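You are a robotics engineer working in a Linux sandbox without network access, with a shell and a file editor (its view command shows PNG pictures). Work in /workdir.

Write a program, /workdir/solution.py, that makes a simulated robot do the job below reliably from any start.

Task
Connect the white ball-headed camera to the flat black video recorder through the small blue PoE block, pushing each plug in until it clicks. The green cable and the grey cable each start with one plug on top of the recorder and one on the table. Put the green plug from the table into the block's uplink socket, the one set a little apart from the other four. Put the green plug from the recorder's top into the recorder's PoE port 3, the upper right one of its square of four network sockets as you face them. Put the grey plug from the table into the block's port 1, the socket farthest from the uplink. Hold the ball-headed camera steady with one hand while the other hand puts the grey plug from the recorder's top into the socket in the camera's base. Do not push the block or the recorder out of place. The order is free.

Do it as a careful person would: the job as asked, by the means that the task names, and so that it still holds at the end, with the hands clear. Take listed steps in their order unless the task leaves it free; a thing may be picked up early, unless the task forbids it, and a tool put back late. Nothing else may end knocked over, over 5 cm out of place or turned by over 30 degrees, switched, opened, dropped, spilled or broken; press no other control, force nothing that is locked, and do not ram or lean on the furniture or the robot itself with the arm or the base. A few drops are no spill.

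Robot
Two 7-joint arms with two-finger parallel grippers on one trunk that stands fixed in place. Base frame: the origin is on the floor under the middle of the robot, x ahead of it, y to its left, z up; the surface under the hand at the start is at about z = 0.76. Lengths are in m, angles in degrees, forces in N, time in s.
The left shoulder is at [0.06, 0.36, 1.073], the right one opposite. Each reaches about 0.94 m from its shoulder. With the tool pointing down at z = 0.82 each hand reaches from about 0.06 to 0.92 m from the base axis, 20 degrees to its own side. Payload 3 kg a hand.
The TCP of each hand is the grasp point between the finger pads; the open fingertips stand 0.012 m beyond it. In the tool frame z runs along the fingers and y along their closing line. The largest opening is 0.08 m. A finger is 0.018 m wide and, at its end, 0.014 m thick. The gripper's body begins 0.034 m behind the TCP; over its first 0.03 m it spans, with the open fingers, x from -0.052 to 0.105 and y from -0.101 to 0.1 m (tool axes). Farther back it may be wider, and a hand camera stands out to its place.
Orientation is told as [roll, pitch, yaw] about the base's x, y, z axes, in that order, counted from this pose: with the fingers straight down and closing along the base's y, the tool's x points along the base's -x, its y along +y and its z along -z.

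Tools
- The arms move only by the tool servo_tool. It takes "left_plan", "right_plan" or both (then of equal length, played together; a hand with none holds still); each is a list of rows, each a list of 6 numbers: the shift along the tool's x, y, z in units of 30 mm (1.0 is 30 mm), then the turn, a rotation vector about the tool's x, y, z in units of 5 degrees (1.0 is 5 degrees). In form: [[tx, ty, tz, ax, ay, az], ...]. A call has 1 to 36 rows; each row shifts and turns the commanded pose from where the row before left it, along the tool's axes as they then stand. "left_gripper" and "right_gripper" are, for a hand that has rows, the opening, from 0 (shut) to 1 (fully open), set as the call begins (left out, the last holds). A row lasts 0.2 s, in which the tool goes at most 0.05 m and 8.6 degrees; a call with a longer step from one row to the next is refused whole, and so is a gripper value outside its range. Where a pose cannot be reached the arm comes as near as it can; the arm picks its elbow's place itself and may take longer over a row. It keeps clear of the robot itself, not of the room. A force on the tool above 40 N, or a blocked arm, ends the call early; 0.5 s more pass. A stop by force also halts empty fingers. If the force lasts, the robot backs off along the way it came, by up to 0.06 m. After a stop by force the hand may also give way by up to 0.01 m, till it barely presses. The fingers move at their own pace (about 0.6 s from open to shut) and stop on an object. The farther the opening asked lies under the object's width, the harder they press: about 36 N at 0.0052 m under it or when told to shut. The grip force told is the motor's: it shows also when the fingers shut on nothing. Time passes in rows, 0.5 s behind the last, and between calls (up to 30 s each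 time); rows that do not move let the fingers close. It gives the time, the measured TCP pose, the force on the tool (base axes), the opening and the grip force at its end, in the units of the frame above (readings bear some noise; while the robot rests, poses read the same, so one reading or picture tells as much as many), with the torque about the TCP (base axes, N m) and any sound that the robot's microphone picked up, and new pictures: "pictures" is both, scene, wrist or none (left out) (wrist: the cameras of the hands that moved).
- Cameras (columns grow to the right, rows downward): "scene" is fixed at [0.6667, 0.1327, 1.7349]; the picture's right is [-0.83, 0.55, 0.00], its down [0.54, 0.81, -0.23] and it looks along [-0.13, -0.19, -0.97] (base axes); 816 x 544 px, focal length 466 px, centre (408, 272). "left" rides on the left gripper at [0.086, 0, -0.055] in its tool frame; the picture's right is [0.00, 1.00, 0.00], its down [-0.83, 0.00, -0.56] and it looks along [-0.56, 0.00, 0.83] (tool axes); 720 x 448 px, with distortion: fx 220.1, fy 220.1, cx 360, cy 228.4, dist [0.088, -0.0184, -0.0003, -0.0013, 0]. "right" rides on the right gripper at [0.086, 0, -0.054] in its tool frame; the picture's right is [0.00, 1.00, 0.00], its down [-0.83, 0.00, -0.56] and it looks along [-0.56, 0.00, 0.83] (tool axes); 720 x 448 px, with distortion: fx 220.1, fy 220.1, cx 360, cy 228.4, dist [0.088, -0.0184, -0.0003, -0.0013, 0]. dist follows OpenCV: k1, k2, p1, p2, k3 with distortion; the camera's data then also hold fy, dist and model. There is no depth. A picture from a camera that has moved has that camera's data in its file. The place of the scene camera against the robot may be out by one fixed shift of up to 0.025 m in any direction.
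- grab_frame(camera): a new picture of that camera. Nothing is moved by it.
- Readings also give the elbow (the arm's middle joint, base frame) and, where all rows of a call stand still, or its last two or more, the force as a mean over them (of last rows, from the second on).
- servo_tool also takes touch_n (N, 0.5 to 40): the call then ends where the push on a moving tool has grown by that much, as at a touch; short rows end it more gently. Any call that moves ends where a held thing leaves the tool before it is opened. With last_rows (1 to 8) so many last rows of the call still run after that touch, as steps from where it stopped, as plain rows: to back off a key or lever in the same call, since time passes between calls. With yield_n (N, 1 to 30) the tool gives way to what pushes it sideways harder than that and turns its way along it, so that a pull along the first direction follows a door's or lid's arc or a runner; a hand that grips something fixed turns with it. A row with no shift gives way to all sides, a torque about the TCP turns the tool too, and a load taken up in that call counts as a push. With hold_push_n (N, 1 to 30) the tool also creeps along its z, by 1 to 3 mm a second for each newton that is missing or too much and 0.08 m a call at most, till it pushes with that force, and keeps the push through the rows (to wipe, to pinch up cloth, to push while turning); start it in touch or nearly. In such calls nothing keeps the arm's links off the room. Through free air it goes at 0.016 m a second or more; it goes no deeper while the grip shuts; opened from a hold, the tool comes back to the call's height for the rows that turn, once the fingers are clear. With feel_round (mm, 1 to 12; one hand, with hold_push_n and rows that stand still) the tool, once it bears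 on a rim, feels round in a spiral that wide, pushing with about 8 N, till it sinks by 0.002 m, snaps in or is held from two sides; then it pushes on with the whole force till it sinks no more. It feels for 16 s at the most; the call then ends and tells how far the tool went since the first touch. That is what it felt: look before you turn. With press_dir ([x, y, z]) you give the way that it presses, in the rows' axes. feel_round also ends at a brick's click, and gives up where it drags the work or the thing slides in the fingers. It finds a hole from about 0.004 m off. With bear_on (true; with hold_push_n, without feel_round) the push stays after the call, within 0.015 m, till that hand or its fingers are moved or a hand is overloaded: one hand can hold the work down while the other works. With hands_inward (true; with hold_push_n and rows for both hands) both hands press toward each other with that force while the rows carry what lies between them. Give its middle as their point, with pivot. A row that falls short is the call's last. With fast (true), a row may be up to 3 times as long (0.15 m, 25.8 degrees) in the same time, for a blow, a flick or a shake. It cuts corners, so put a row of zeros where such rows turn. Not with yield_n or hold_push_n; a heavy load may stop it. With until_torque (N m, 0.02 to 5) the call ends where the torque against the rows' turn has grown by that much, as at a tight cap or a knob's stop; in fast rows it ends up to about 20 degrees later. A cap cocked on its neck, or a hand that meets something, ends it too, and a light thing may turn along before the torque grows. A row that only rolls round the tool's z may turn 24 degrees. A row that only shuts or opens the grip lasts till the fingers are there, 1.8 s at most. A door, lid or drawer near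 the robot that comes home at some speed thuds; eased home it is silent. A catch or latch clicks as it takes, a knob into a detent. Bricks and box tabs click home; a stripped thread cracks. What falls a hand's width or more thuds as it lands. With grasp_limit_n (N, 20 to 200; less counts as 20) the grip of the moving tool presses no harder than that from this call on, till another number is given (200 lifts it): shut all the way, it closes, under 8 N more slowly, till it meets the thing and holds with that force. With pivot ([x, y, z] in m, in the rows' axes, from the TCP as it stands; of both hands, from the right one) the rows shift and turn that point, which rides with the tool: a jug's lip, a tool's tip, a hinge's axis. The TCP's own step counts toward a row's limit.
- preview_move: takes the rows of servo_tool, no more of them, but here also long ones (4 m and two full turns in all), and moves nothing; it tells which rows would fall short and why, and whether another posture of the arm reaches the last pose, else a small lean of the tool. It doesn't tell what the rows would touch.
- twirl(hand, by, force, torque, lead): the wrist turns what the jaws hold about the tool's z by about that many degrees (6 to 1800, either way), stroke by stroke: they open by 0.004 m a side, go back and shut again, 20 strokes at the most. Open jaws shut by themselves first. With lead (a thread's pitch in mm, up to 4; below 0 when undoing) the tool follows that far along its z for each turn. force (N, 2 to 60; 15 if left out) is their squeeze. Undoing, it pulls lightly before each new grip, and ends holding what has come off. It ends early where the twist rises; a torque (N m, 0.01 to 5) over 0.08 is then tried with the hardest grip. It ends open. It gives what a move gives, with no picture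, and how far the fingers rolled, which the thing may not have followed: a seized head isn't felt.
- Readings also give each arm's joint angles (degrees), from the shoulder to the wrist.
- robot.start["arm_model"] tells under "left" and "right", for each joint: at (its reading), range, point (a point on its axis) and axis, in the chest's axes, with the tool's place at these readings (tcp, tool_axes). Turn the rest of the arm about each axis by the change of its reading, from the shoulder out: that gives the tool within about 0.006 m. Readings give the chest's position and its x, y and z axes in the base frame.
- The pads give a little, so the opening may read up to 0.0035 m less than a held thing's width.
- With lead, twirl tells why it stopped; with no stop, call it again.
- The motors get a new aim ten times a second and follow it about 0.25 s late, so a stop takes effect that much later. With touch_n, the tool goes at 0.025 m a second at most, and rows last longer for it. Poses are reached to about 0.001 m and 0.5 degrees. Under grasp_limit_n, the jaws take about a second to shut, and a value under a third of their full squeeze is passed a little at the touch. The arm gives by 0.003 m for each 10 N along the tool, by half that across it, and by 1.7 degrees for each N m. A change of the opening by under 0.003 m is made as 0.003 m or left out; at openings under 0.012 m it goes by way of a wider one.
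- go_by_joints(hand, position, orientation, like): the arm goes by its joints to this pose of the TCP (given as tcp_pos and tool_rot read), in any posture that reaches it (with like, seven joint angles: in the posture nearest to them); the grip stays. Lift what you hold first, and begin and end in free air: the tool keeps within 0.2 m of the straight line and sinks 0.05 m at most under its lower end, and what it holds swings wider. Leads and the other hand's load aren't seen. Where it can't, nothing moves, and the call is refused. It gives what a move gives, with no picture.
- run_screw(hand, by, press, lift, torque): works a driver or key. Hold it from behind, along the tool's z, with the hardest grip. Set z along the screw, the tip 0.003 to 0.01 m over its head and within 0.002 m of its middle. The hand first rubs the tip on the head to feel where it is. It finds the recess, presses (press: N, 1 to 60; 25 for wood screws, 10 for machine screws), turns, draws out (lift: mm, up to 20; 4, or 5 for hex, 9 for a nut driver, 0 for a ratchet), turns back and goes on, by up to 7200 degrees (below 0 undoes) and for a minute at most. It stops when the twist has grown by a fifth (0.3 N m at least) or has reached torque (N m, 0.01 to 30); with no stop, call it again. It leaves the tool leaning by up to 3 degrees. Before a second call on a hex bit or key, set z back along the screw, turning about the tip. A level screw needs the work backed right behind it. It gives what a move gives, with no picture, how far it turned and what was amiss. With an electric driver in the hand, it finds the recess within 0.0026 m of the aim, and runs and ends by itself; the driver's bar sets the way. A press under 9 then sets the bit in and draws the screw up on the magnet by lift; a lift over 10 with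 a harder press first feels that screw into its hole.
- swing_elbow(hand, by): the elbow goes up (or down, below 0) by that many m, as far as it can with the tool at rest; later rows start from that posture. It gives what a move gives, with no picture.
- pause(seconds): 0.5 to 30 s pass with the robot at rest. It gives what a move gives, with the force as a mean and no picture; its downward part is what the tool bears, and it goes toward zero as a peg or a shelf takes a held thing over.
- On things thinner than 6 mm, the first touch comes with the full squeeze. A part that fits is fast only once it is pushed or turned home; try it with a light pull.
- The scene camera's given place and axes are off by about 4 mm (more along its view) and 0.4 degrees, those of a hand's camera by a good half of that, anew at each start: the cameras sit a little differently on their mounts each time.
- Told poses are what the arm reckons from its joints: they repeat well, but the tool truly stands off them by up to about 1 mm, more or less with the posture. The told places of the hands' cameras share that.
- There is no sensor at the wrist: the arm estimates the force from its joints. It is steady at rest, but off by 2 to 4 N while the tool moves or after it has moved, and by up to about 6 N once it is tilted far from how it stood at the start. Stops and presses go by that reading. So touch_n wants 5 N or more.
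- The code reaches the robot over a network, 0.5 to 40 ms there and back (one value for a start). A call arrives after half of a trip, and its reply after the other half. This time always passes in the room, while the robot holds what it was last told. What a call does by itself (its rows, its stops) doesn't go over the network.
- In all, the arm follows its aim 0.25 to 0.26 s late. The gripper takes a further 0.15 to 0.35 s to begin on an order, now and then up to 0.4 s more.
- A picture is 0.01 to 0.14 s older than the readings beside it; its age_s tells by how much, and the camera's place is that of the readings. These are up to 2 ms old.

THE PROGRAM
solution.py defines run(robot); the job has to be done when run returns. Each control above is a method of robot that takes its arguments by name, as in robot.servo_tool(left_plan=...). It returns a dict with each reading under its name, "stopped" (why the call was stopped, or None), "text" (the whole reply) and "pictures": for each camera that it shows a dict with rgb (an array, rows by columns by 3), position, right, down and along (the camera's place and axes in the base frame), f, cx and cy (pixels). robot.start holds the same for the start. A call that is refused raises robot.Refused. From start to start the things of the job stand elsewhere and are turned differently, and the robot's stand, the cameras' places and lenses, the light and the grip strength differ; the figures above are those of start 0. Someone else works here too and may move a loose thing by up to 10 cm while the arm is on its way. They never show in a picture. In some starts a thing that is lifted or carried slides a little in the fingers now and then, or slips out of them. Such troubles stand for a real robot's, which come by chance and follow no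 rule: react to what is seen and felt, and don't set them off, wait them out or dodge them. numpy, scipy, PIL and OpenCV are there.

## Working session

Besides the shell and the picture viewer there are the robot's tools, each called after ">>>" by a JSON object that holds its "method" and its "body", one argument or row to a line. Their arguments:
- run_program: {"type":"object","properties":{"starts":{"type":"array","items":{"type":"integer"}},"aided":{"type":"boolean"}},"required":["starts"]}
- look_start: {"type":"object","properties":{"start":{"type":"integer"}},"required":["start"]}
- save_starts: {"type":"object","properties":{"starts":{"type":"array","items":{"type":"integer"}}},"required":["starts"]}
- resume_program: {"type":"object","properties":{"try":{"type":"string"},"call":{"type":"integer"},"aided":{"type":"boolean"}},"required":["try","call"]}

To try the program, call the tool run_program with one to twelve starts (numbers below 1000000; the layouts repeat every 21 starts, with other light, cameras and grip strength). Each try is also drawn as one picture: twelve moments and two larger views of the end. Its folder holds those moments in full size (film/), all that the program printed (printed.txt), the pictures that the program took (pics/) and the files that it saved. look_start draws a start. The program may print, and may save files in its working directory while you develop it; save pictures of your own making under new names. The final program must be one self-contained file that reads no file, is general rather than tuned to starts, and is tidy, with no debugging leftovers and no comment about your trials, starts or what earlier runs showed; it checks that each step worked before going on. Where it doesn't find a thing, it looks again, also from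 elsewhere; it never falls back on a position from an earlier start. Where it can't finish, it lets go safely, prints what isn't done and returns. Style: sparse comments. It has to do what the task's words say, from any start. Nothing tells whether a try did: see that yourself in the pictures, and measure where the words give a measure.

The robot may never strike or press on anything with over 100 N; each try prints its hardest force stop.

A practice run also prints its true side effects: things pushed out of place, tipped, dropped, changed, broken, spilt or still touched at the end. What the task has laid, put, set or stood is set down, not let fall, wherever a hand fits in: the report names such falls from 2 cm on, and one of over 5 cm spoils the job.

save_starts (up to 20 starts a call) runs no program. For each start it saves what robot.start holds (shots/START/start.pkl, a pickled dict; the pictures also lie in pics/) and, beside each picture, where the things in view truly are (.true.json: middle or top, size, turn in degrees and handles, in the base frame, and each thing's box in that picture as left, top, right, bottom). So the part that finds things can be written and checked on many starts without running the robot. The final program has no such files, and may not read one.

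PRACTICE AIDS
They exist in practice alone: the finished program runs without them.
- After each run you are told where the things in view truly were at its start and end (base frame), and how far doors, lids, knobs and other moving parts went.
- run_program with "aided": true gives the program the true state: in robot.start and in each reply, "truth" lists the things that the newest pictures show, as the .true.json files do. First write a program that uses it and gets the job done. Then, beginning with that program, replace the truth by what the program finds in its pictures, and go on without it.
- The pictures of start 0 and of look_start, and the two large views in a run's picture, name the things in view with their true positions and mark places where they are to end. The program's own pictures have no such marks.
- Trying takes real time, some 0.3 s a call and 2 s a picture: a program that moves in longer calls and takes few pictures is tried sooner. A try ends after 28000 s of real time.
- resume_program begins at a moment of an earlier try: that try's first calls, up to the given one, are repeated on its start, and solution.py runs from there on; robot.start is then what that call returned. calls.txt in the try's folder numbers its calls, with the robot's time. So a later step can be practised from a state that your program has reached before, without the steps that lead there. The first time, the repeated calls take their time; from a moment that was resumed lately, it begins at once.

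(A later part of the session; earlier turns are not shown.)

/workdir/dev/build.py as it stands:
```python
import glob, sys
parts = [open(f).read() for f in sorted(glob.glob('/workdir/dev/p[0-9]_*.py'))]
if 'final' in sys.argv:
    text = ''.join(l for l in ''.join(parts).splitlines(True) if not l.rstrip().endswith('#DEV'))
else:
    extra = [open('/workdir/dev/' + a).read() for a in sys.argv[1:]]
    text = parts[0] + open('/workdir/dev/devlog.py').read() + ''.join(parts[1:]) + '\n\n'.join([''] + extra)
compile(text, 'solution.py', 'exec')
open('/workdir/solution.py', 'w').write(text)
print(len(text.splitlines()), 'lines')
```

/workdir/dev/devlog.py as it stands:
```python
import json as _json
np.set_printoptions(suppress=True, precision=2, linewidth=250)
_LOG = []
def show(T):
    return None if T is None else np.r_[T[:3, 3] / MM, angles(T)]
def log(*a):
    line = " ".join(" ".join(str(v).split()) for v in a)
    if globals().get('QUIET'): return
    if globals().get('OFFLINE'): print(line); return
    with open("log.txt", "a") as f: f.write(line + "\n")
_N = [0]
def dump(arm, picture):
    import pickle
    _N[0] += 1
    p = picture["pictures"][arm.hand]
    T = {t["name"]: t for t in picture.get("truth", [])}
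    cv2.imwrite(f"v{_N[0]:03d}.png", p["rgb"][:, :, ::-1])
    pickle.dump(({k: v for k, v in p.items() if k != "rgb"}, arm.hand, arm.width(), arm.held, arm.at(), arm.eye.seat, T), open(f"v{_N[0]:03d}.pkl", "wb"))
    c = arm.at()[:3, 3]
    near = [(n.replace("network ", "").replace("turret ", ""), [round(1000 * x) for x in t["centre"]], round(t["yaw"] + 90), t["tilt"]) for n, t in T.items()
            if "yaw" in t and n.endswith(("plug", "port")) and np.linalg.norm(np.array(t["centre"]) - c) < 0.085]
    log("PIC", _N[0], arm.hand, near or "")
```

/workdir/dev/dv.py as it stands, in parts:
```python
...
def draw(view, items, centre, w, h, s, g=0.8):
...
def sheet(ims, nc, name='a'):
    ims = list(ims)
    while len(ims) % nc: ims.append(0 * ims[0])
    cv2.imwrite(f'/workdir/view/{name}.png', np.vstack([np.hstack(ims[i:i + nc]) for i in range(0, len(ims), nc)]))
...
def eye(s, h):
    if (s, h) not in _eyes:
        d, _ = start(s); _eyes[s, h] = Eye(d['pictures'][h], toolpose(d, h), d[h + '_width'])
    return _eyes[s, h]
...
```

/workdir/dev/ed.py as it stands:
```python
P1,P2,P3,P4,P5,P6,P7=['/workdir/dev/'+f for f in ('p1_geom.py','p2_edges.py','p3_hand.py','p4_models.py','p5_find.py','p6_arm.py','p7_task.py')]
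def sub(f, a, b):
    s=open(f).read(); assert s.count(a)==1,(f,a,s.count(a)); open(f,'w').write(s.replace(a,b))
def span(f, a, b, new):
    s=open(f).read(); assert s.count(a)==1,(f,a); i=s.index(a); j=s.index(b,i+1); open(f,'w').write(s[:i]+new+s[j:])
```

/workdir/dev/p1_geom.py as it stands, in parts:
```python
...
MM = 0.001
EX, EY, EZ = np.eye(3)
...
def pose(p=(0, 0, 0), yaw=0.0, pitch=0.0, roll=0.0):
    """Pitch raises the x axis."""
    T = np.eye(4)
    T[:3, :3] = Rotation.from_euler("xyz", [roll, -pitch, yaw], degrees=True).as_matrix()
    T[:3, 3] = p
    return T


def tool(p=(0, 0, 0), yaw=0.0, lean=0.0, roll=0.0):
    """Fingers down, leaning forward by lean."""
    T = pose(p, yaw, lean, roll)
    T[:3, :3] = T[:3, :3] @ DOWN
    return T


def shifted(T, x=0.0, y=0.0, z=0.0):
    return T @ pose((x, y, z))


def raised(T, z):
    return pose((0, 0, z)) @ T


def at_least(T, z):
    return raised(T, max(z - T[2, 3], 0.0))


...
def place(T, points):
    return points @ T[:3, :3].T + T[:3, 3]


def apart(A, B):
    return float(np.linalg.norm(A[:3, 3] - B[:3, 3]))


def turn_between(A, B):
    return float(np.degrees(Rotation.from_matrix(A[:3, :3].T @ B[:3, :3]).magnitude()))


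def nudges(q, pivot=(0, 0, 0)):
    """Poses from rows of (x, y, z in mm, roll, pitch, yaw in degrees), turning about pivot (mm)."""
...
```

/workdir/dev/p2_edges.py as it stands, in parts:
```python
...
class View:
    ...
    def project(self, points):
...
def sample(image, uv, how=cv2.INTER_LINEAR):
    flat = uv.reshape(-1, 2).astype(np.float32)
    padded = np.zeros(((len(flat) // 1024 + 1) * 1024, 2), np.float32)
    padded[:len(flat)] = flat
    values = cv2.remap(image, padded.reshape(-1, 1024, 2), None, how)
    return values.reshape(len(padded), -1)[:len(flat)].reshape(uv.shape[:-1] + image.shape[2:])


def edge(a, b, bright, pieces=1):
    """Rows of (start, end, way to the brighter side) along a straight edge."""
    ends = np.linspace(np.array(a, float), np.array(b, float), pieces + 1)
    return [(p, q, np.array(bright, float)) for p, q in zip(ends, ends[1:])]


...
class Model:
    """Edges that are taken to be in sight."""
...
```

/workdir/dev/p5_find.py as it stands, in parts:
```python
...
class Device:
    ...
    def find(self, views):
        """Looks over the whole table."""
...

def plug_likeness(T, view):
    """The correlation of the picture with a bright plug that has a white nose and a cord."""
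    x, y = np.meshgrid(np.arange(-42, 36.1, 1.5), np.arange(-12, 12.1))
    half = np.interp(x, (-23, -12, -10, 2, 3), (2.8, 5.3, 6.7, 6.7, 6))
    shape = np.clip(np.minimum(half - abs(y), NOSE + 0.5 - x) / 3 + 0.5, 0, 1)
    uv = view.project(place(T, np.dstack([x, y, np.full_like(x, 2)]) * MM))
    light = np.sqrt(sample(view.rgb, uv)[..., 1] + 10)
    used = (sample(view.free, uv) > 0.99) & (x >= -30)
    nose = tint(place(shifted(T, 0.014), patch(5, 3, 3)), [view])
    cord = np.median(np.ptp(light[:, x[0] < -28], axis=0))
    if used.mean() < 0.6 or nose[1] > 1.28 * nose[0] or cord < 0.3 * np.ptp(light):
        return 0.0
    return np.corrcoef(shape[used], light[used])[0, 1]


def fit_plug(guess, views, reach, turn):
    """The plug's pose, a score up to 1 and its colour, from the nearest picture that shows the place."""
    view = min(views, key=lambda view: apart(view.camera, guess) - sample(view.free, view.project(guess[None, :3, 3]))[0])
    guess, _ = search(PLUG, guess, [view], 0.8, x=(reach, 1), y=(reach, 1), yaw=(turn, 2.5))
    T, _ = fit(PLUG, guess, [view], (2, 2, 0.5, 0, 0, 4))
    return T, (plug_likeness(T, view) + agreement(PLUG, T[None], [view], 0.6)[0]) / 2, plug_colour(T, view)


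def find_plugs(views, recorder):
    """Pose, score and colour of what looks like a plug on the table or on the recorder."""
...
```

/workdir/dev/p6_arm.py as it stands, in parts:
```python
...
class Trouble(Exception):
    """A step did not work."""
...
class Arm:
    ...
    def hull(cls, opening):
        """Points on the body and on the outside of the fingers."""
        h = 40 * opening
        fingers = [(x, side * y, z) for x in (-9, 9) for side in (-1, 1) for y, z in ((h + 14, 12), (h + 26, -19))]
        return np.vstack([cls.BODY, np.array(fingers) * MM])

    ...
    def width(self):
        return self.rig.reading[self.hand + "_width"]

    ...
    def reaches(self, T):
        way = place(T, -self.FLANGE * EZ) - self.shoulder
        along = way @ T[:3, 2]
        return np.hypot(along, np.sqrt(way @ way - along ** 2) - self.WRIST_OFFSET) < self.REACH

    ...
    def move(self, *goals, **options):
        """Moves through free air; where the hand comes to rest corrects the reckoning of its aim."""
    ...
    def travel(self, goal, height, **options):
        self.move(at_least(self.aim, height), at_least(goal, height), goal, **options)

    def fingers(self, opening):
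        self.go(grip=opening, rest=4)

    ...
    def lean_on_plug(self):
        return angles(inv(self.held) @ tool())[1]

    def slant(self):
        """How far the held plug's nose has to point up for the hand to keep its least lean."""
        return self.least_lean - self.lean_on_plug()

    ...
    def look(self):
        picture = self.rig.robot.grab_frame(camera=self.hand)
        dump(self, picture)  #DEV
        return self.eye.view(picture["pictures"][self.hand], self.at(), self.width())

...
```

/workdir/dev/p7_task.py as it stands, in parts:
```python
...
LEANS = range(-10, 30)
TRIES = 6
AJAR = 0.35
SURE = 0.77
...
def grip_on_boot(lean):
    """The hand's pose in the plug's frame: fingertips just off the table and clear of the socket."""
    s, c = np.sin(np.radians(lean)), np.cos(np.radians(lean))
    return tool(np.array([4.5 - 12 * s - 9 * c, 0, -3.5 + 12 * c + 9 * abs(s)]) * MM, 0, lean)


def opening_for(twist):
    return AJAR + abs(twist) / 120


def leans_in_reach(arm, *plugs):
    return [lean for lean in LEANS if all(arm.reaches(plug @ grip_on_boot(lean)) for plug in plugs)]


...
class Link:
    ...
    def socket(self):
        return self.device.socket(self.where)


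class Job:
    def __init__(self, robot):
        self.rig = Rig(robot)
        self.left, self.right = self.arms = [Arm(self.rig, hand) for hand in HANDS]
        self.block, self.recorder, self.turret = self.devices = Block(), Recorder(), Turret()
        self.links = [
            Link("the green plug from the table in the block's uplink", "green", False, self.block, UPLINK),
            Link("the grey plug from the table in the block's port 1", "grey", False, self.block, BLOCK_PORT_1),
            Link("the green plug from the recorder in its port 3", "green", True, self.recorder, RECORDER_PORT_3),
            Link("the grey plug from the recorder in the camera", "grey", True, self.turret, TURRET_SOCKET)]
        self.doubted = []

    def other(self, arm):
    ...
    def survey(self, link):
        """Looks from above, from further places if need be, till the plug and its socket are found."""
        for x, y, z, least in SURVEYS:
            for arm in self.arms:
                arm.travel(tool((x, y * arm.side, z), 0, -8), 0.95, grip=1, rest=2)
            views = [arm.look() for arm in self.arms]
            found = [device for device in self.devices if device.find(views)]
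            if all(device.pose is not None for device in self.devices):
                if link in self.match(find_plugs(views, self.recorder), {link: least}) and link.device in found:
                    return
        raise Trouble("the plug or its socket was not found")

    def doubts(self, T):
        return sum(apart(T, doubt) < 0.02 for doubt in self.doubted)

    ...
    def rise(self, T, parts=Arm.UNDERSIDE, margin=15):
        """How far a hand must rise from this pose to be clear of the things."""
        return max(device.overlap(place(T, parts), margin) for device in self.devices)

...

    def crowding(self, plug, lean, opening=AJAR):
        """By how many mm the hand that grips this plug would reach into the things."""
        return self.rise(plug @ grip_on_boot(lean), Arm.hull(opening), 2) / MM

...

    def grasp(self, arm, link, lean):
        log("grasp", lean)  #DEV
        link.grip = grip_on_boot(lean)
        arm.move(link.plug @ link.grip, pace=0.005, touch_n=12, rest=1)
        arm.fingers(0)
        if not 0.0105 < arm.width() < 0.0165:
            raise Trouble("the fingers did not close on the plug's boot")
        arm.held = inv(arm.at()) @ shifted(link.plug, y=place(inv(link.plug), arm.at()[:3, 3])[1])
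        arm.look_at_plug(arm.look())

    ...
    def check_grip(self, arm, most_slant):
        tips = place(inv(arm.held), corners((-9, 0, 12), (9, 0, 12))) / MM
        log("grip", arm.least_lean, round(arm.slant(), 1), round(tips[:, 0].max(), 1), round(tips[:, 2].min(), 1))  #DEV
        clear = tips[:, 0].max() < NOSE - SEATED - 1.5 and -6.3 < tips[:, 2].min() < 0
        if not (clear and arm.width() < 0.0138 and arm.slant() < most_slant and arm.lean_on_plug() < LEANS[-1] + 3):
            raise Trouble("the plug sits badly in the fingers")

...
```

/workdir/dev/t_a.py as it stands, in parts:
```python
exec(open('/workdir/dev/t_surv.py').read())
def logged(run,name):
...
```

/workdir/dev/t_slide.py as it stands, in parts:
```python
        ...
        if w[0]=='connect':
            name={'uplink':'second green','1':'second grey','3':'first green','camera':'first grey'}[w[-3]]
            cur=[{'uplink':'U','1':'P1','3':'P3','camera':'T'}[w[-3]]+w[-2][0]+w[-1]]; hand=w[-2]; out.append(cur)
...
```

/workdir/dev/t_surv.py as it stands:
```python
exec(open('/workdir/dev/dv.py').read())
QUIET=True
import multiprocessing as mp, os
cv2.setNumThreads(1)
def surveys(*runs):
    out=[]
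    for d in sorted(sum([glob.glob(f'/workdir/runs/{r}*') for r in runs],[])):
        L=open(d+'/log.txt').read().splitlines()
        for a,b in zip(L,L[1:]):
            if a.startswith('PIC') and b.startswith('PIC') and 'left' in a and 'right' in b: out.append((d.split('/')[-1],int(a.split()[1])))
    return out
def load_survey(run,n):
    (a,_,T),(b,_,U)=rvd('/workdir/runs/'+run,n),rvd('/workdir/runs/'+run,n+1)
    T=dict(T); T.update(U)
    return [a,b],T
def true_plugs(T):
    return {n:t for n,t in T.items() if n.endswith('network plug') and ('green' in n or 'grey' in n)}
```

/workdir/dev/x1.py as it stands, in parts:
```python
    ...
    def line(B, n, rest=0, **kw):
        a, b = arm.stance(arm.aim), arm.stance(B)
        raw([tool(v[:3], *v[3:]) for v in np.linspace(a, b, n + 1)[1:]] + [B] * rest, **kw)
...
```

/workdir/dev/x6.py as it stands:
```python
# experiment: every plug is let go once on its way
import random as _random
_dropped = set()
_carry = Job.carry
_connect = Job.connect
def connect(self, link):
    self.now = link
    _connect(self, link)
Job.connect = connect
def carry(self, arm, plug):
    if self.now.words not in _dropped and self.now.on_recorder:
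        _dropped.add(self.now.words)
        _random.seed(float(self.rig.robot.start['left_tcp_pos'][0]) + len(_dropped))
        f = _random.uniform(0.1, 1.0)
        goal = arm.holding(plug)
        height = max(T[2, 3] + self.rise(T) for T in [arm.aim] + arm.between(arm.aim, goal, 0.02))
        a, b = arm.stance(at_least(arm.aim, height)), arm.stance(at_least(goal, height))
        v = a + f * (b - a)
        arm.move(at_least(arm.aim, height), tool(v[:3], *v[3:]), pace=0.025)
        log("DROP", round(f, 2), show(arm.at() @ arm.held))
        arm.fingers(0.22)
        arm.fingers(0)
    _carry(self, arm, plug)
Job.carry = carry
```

View /workdir/view/a.png

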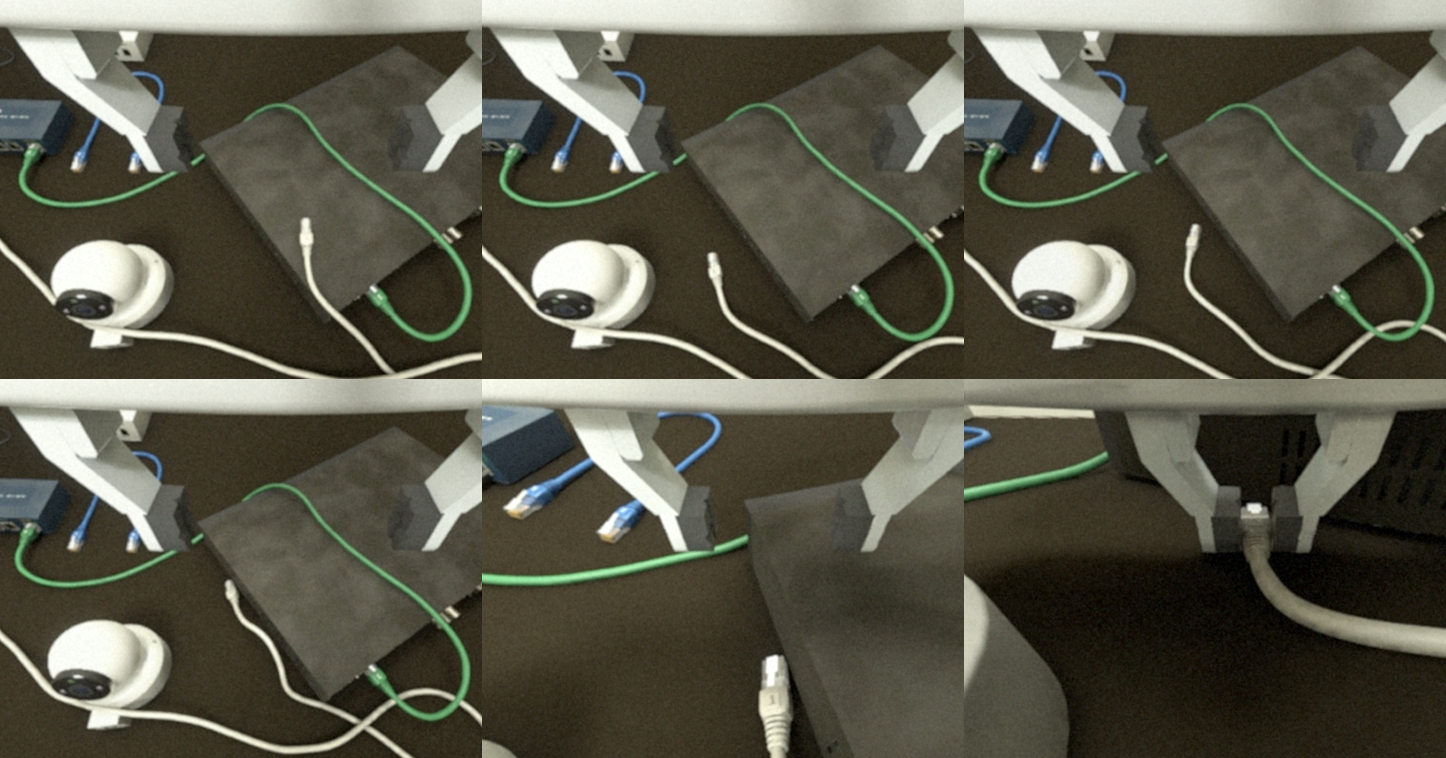

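```bash
cd /workdir/dev
python3 - <<'EOF'
exec(open('/workdir/dev/ed.py').read())
sub(P5,'''def fit_plug(guess, views, reach, turn):
    """The plug's pose, a score up to 1 and its colour, from the nearest picture that shows the place."""
    view = min(views, key=lambda view: apart(view.camera, guess) - sample(view.free, view.project(guess[None, :3, 3]))[0])
''','''def nearest_view(views, T):
    return min(views, key=lambda view: apart(view.camera, T) - sample(view.free, view.project(T[None, :3, 3]))[0])


def fit_plug(guess, views, reach, turn):
    """The plug's pose, a score up to 1 and its colour."""
    view = nearest_view(views, guess)
''')
open(P5,'a').write('''def trace_cord(plug, views):
    """Poses along the cord behind a lying plug, as far as it shows as a bright line."""
    probe = np.array([[(x, y, 0) for x in range(-18, -2, 3)] for y in (0, -5.5, 5.5)]) * MM
    cord = [raised(shifted(plug, -0.02), -0.002)]
    for _ in range(30):
        view, ways = nearest_view(views, cord[-1]), [cord[-1] @ pose(yaw=turn) for turn in range(-30, 31, 3)]
        light = np.sqrt(sample(view.rgb, view.project(np.array([place(way, probe) for way in ways])))[..., 1] + 10)
        ridge = (light[:, 0] - light[:, 1:].mean(1)).mean(1)
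        if ridge.max() < 1.0:
            break
        cord.append(shifted(ways[ridge.argmax()], -0.008))
    return cord


''')
EOF
tail -22 p5_find.py | head -8
cat > t_d.py <<'EOF'
exec(open('/workdir/dev/t_surv.py').read())
ims=[]
for a in [('022_start42',32),('022_start42',40)]+[s for s in surveys('021')+surveys('020_start9','020_start15','020_start1')]:
    views,TT=load_survey(*a)
    for n,t in true_plugs(TT).items():
        c=np.array(t['centre'])
        if n.startswith('first') and c[2]<0.7685 and (a[0],n) not in [i[0] for i in ims] or a==('022_start42',40) and n.startswith('first grey'):
            T,s,col=fit_plug(pose((*c[:2],.765),t['yaw']+90),views,6,10)
            C=trace_cord(T,views); v=nearest_view(views,C[len(C)//2])
            M=Model([e for U in C for e in edge(U[:3,3]/MM,shifted(U,0.003)[:3,3]/MM,EZ)])
            ims.append(((a[0],n),draw(v,[(M,np.eye(4),(0,0,255))],v.project(C[len(C)//2][:3,3]),200,200,1.4))); print(a,n,len(C),round(s,2),end='; ')
sheet([i[1] for i in ims[:15]],5)
EOF
python3 t_d.py
```

```text
    for z in (TABLE + PLUG_HEIGHT, TABLE + RECORDER_HEIGHT + PLUG_HEIGHT):
        on_top = z > TABLE + RECORDER_HEIGHT
        for guess in scan(PLUG.edges / MM, views, z + 0.003, np.arange(0, 360, 10), 0.0016, 24):
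            if recorder.under(guess) == on_top:
                found.append(fit_plug(raised(guess, -0.003), views, 4, 10))
    for T, score, colour in found: colour and score > 0.7 and log("plug", colour, show(T), round(score, 2))  #DEV
    return found

('022_start42', 32) first grey network plug 31 0.92; ('022_start42', 40) first grey network plug 31 0.9; ('021_start1', 29) first grey network plug 31 0.89; ('021_start10', 30) first grey network plug 31 0.89; ('021_start12', 29) first green network plug 23 0.85; ('021_start12', 33) first grey network plug 31 0.91; ('020_start1', 29) first grey network plug 31 0.89; ('020_start10', 39) first grey network plug 31 0.89; ('020_start12', 18) first green network plug 23 0.85; ('020_start12', 22) first grey network plug 31 0.91; ('020_start15', 25) first green network plug 31 0.84; ('020_start15', 29) first grey network plug 31 0.8; 
```

View /workdir/view/a.png

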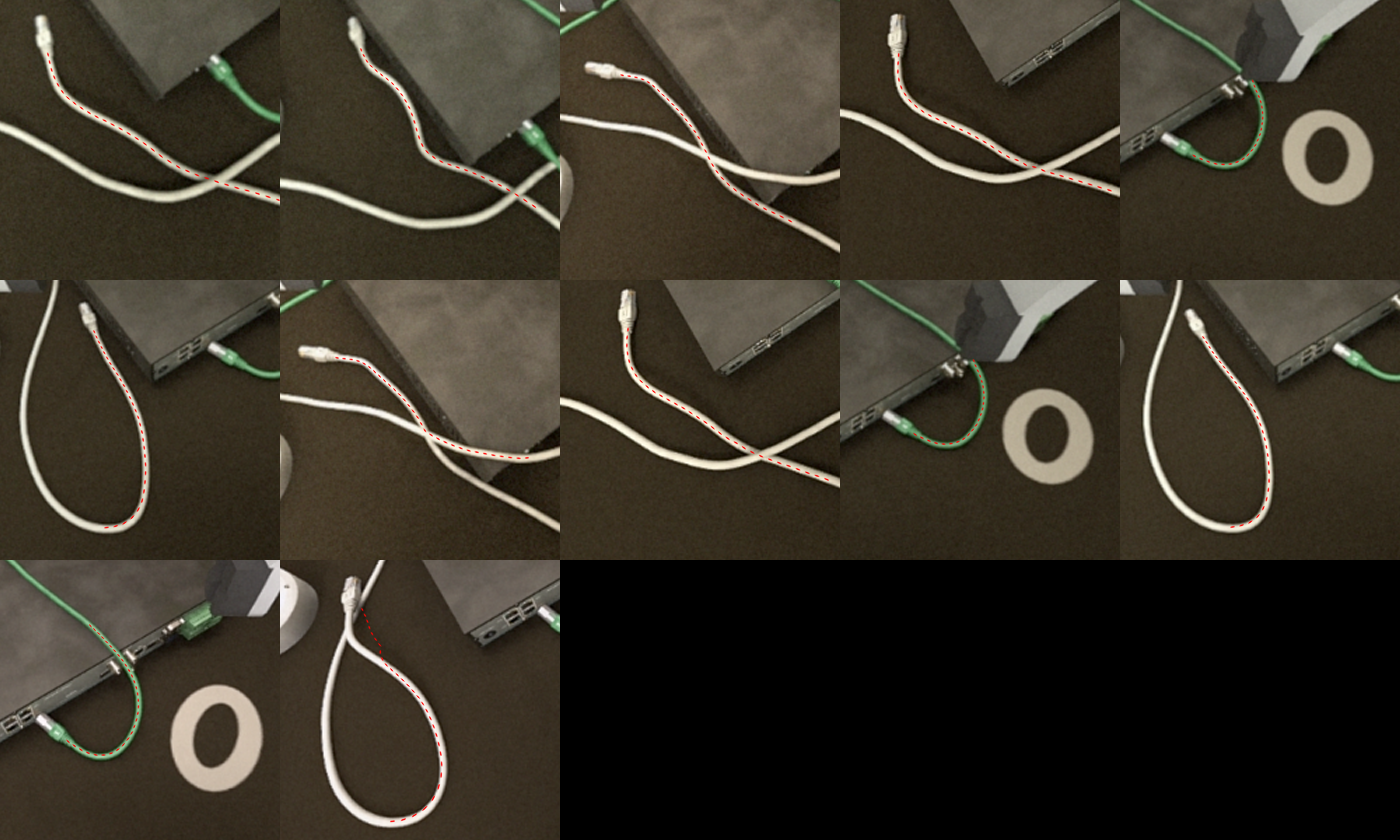

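```bash
cd /workdir/dev; python3 - <<'EOF'
exec(open('/workdir/dev/ed.py').read())
s=open(P5).read(); i=s.index('def trace_cord')
open(P5,'w').write(s[:i]+'''def trace_cord(plug, views):
    """Poses along the cord behind a lying plug, at those places where nothing else lies beside it."""
    probe = np.array([[(x, y, 0) for x in range(-18, -2, 3)] for y in (0, -5.5, 5.5)]) * MM
    sides = np.array([(0, side * y, 0) for side in (-1, 1) for y in range(10, 32, 2)]) * MM
    T, cord = raised(shifted(plug, -0.02), -0.002), []
    for _ in range(30):
        view, ways = nearest_view(views, T), [T @ pose(yaw=turn) for turn in range(-30, 31, 3)]
        light = green_light(view, np.array([place(way, probe) for way in ways])).mean(2)
        ridge = light[:, 0] - light[:, 1:].mean(1)
        if ridge.max() < 1.0:
            break
        T = shifted(ways[ridge.argmax()], -0.008)
        if np.ptp(green_light(view, place(T, sides))) < 0.7 * ridge.max():
            cord.append(T)
    return cord


''')
sub(P5,'''def plug_likeness(''','''def green_light(view, points):
    """The brightness in the channel in which both kinds of cord stand out."""
    return np.sqrt(sample(view.rgb, view.project(points))[..., 1] + 10)


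def plug_likeness(''')
sub(P5,'''    uv = view.project(place(T, np.dstack([x, y, np.full_like(x, 2)]) * MM))
    light = np.sqrt(sample(view.rgb, uv)[..., 1] + 10)
    used = (sample(view.free, uv) > 0.99) & (x >= -30)
''','''    points = place(T, np.dstack([x, y, np.full_like(x, 2)]) * MM)
    light = green_light(view, points)
    used = (sample(view.free, view.project(points)) > 0.99) & (x >= -30)
''')
sub(P7,'''def opening_for(twist):
    return AJAR + abs(twist) / 120


''','')
sub(P7,"TRIES = 6\n","TRIES = 8\n")
sub(P7,"        self.doubted = []\n","        self.views, self.doubted = [], []\n")
sub(P7,'''            views = [arm.look() for arm in self.arms]
            found = [device for device in self.devices if device.find(views)]
''','''            self.views = [arm.look() for arm in self.arms]
            found = [device for device in self.devices if device.find(self.views)]
''')
sub(P7,"find_plugs(views, self.recorder)","find_plugs(self.views, self.recorder)")
span(P7,"    def crowding(self","    def grasp(self",'''    def crowding(self, plug, lean, opening=AJAR, margin=2):
        """By how many mm the hand that grips this plug would reach into the things."""
        return self.rise(plug @ grip_on_boot(lean), Arm.hull(opening), margin) / MM

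    def choose_lean(self, arm, link, plug, pitch=0.0):
        """The lean that keeps the hand off the things and best suits the socket, for a plug that lies so pitched."""
        wish = link.best_lean(arm) + pitch
        return min(leans_in_reach(arm, plug), default=wish, key=lambda lean: abs(lean - wish) + 20 * self.crowding(plug, lean))

    def find_room(self, arm, link, places):
        """The first of these places where the hand fits in, with its lean and its opening."""
        for T, opening in places:
            lean = self.choose_lean(arm, link, T)
            if self.crowding(T, lean, opening) < 3 and arm.reaches(T @ grip_on_boot(lean)):
                return T, lean, opening
        return None

    def come_down(self, arm, T, lean, opening):
        over = raised(T @ grip_on_boot(lean), 0.045)
        high = raised(over, self.rise(over))
        arm.move(at_least(arm.aim, high[2, 3]), at_least(high, arm.aim[2, 3]), raised(over, -0.028), pace=0.025, grip=opening, rest=2)

    def draw_out(self, arm, link):
        """Takes a hemmed-in plug by its cord and draws it over the table to where the hand has room."""
        room = self.find_room(arm, link, [(raised(T, 0.0015), 0.45) for T in trace_cord(link.plug, self.views)[2:]])
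        if room is None:
            raise Trouble("there is no room for the hand at the plug or its cord")
        cord, lean, opening = room
        grip = raised(cord, 0.008) @ grip_on_boot(lean)
        pulls = [pose(yaw=way)[:3, 0] * length for way in range(0, 360, 15) for length in np.arange(0.04, 0.22, 0.02)]
        pulls = [pull for pull in pulls if self.crowding(pose(pull) @ link.plug, link.best_lean(arm), margin=30) < 1
                 and all(self.rise(pose(share * pull) @ grip, Arm.hull(0.3), 2) < 0.001 for share in (0.2, 0.4, 0.6, 0.8, 1))
                 and arm.reaches(pose(pull) @ grip)]
        if not pulls:
            raise Trouble("there is no free place to draw the plug to")
        pull = pose(min(pulls, key=lambda pull: np.linalg.norm(pull) - 0.5 * min(pull @ cord[:3, 0], 0)))
        log("draw", show(cord), lean, show(pull))  #DEV
        self.come_down(arm, cord, lean, opening)
        arm.move(cord @ grip_on_boot(lean), pace=0.005, touch_n=12)
        arm.fingers(0)
        if not 0.002 < arm.width() < 0.007:
            raise Trouble("the fingers did not close on the cord")
        link.plug = pull @ link.plug
        arm.move(grip, pull @ grip, pull @ raised(grip, -0.006), pace=0.01, touch_n=10)

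    def pick(self, arm, link):
        above = [link.plug @ tool((x, 0, 0.06)) for x in (0.05, 0.03, 0.01)]
        above = next(filter(arm.reaches, above), raised(link.plug @ grip_on_boot(self.choose_lean(arm, link, link.plug)), 0.05))
        arm.travel(raised(above, self.rise(above)), 0.9, grip=0.6, rest=2)
        plug, score, colour = fit_plug(link.plug, [arm.look()], 12, 25)
        log("pick", show(plug), round(score, 2), colour)  #DEV
        if colour != link.colour or score < 0.68 - 0.07 * self.doubts(link.plug):
            self.doubted.append(link.plug)
            raise Trouble("the plug is not where it seemed to be")
        link.plug = plug
        if link.origin is None or self.crowding(plug, link.best_lean(arm), margin=30) < 1:
            link.origin = plug
        room = self.find_room(arm, link, [(plug @ nudges((0, 0, 0, 0, 0, twist), Arm.GRIP_POINT)[0], AJAR + abs(twist) / 120)
                                          for twist in (0, -10, 10, -20, 20)])
        if room is None:
            self.draw_out(arm, link)
            raise Trouble("the plug was hemmed in and had to be drawn out by its cord")
        link.plug, lean, opening = room
        log("room", round(turn_between(plug, link.plug)), lean, round(self.crowding(link.plug, lean), 1))  #DEV
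        self.come_down(arm, link.plug, lean, opening)
        self.grasp(arm, link, lean)
        pitch = lean - arm.lean_on_plug()
        better = self.choose_lean(arm, link, link.plug, pitch)
        if (arm.slant() > -3 or pitch < -3) and abs(better - lean) > 2:
            arm.held = None
            arm.fingers(AJAR)
            self.grasp(arm, link, better)
        self.check_grip(arm, 4)

''')
sub(P7,'''        return self.device.socket(self.where)
''','''        return self.device.socket(self.where)

    def best_lean(self, arm):
        return max(self.device.best_lean, arm.least_lean + 4)
''')
EOF
python3 build.py; grep -n "grab_frame\|^ *1[0-9][0-9]" ../runs/022_start42/calls.txt | tail -22 | cut -c1-110
```

```text
1178 lines
147:147 306.0 s grab_frame
148:148 306.1 s grab_frame
149:149 315.6 s servo_tool
150:150 319.3 s servo_tool
151:151 319.3 s grab_frame
152:152 320.7 s servo_tool
153:153 322.4 s servo_tool
154:154 323.9 s servo_tool
155:155 328.4 s servo_tool
156:156 331.7 s servo_tool
157:157 335.9 s servo_tool
158:158 335.9 s grab_frame
159:159 335.9 s grab_frame
160:160 344.4 s servo_tool
161:161 348.1 s servo_tool
162:162 348.1 s grab_frame
163:163 349.5 s servo_tool
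164:164 351.2 s servo_tool
165:165 352.7 s servo_tool
166:166 357.2 s servo_tool
167:167 358.3 s servo_tool
168:168 359.4 s servo_tool
```

```bash
cd /workdir/dev; sed -i 's/if self.now.words not in _dropped and self.now.on_recorder:/if self.now.words not in _dropped and self.now.device is self.turret and np.linalg.norm(self.turret.pose[:2, 3] - (0.616, -0.022)) > 0.005:/; s/_random.uniform(0.1, 1.0)/_random.uniform(0.25, 0.8)/' x6.py; python3 build.py x6.py; cp p*.py bak/
```

```text
1204 lines
```

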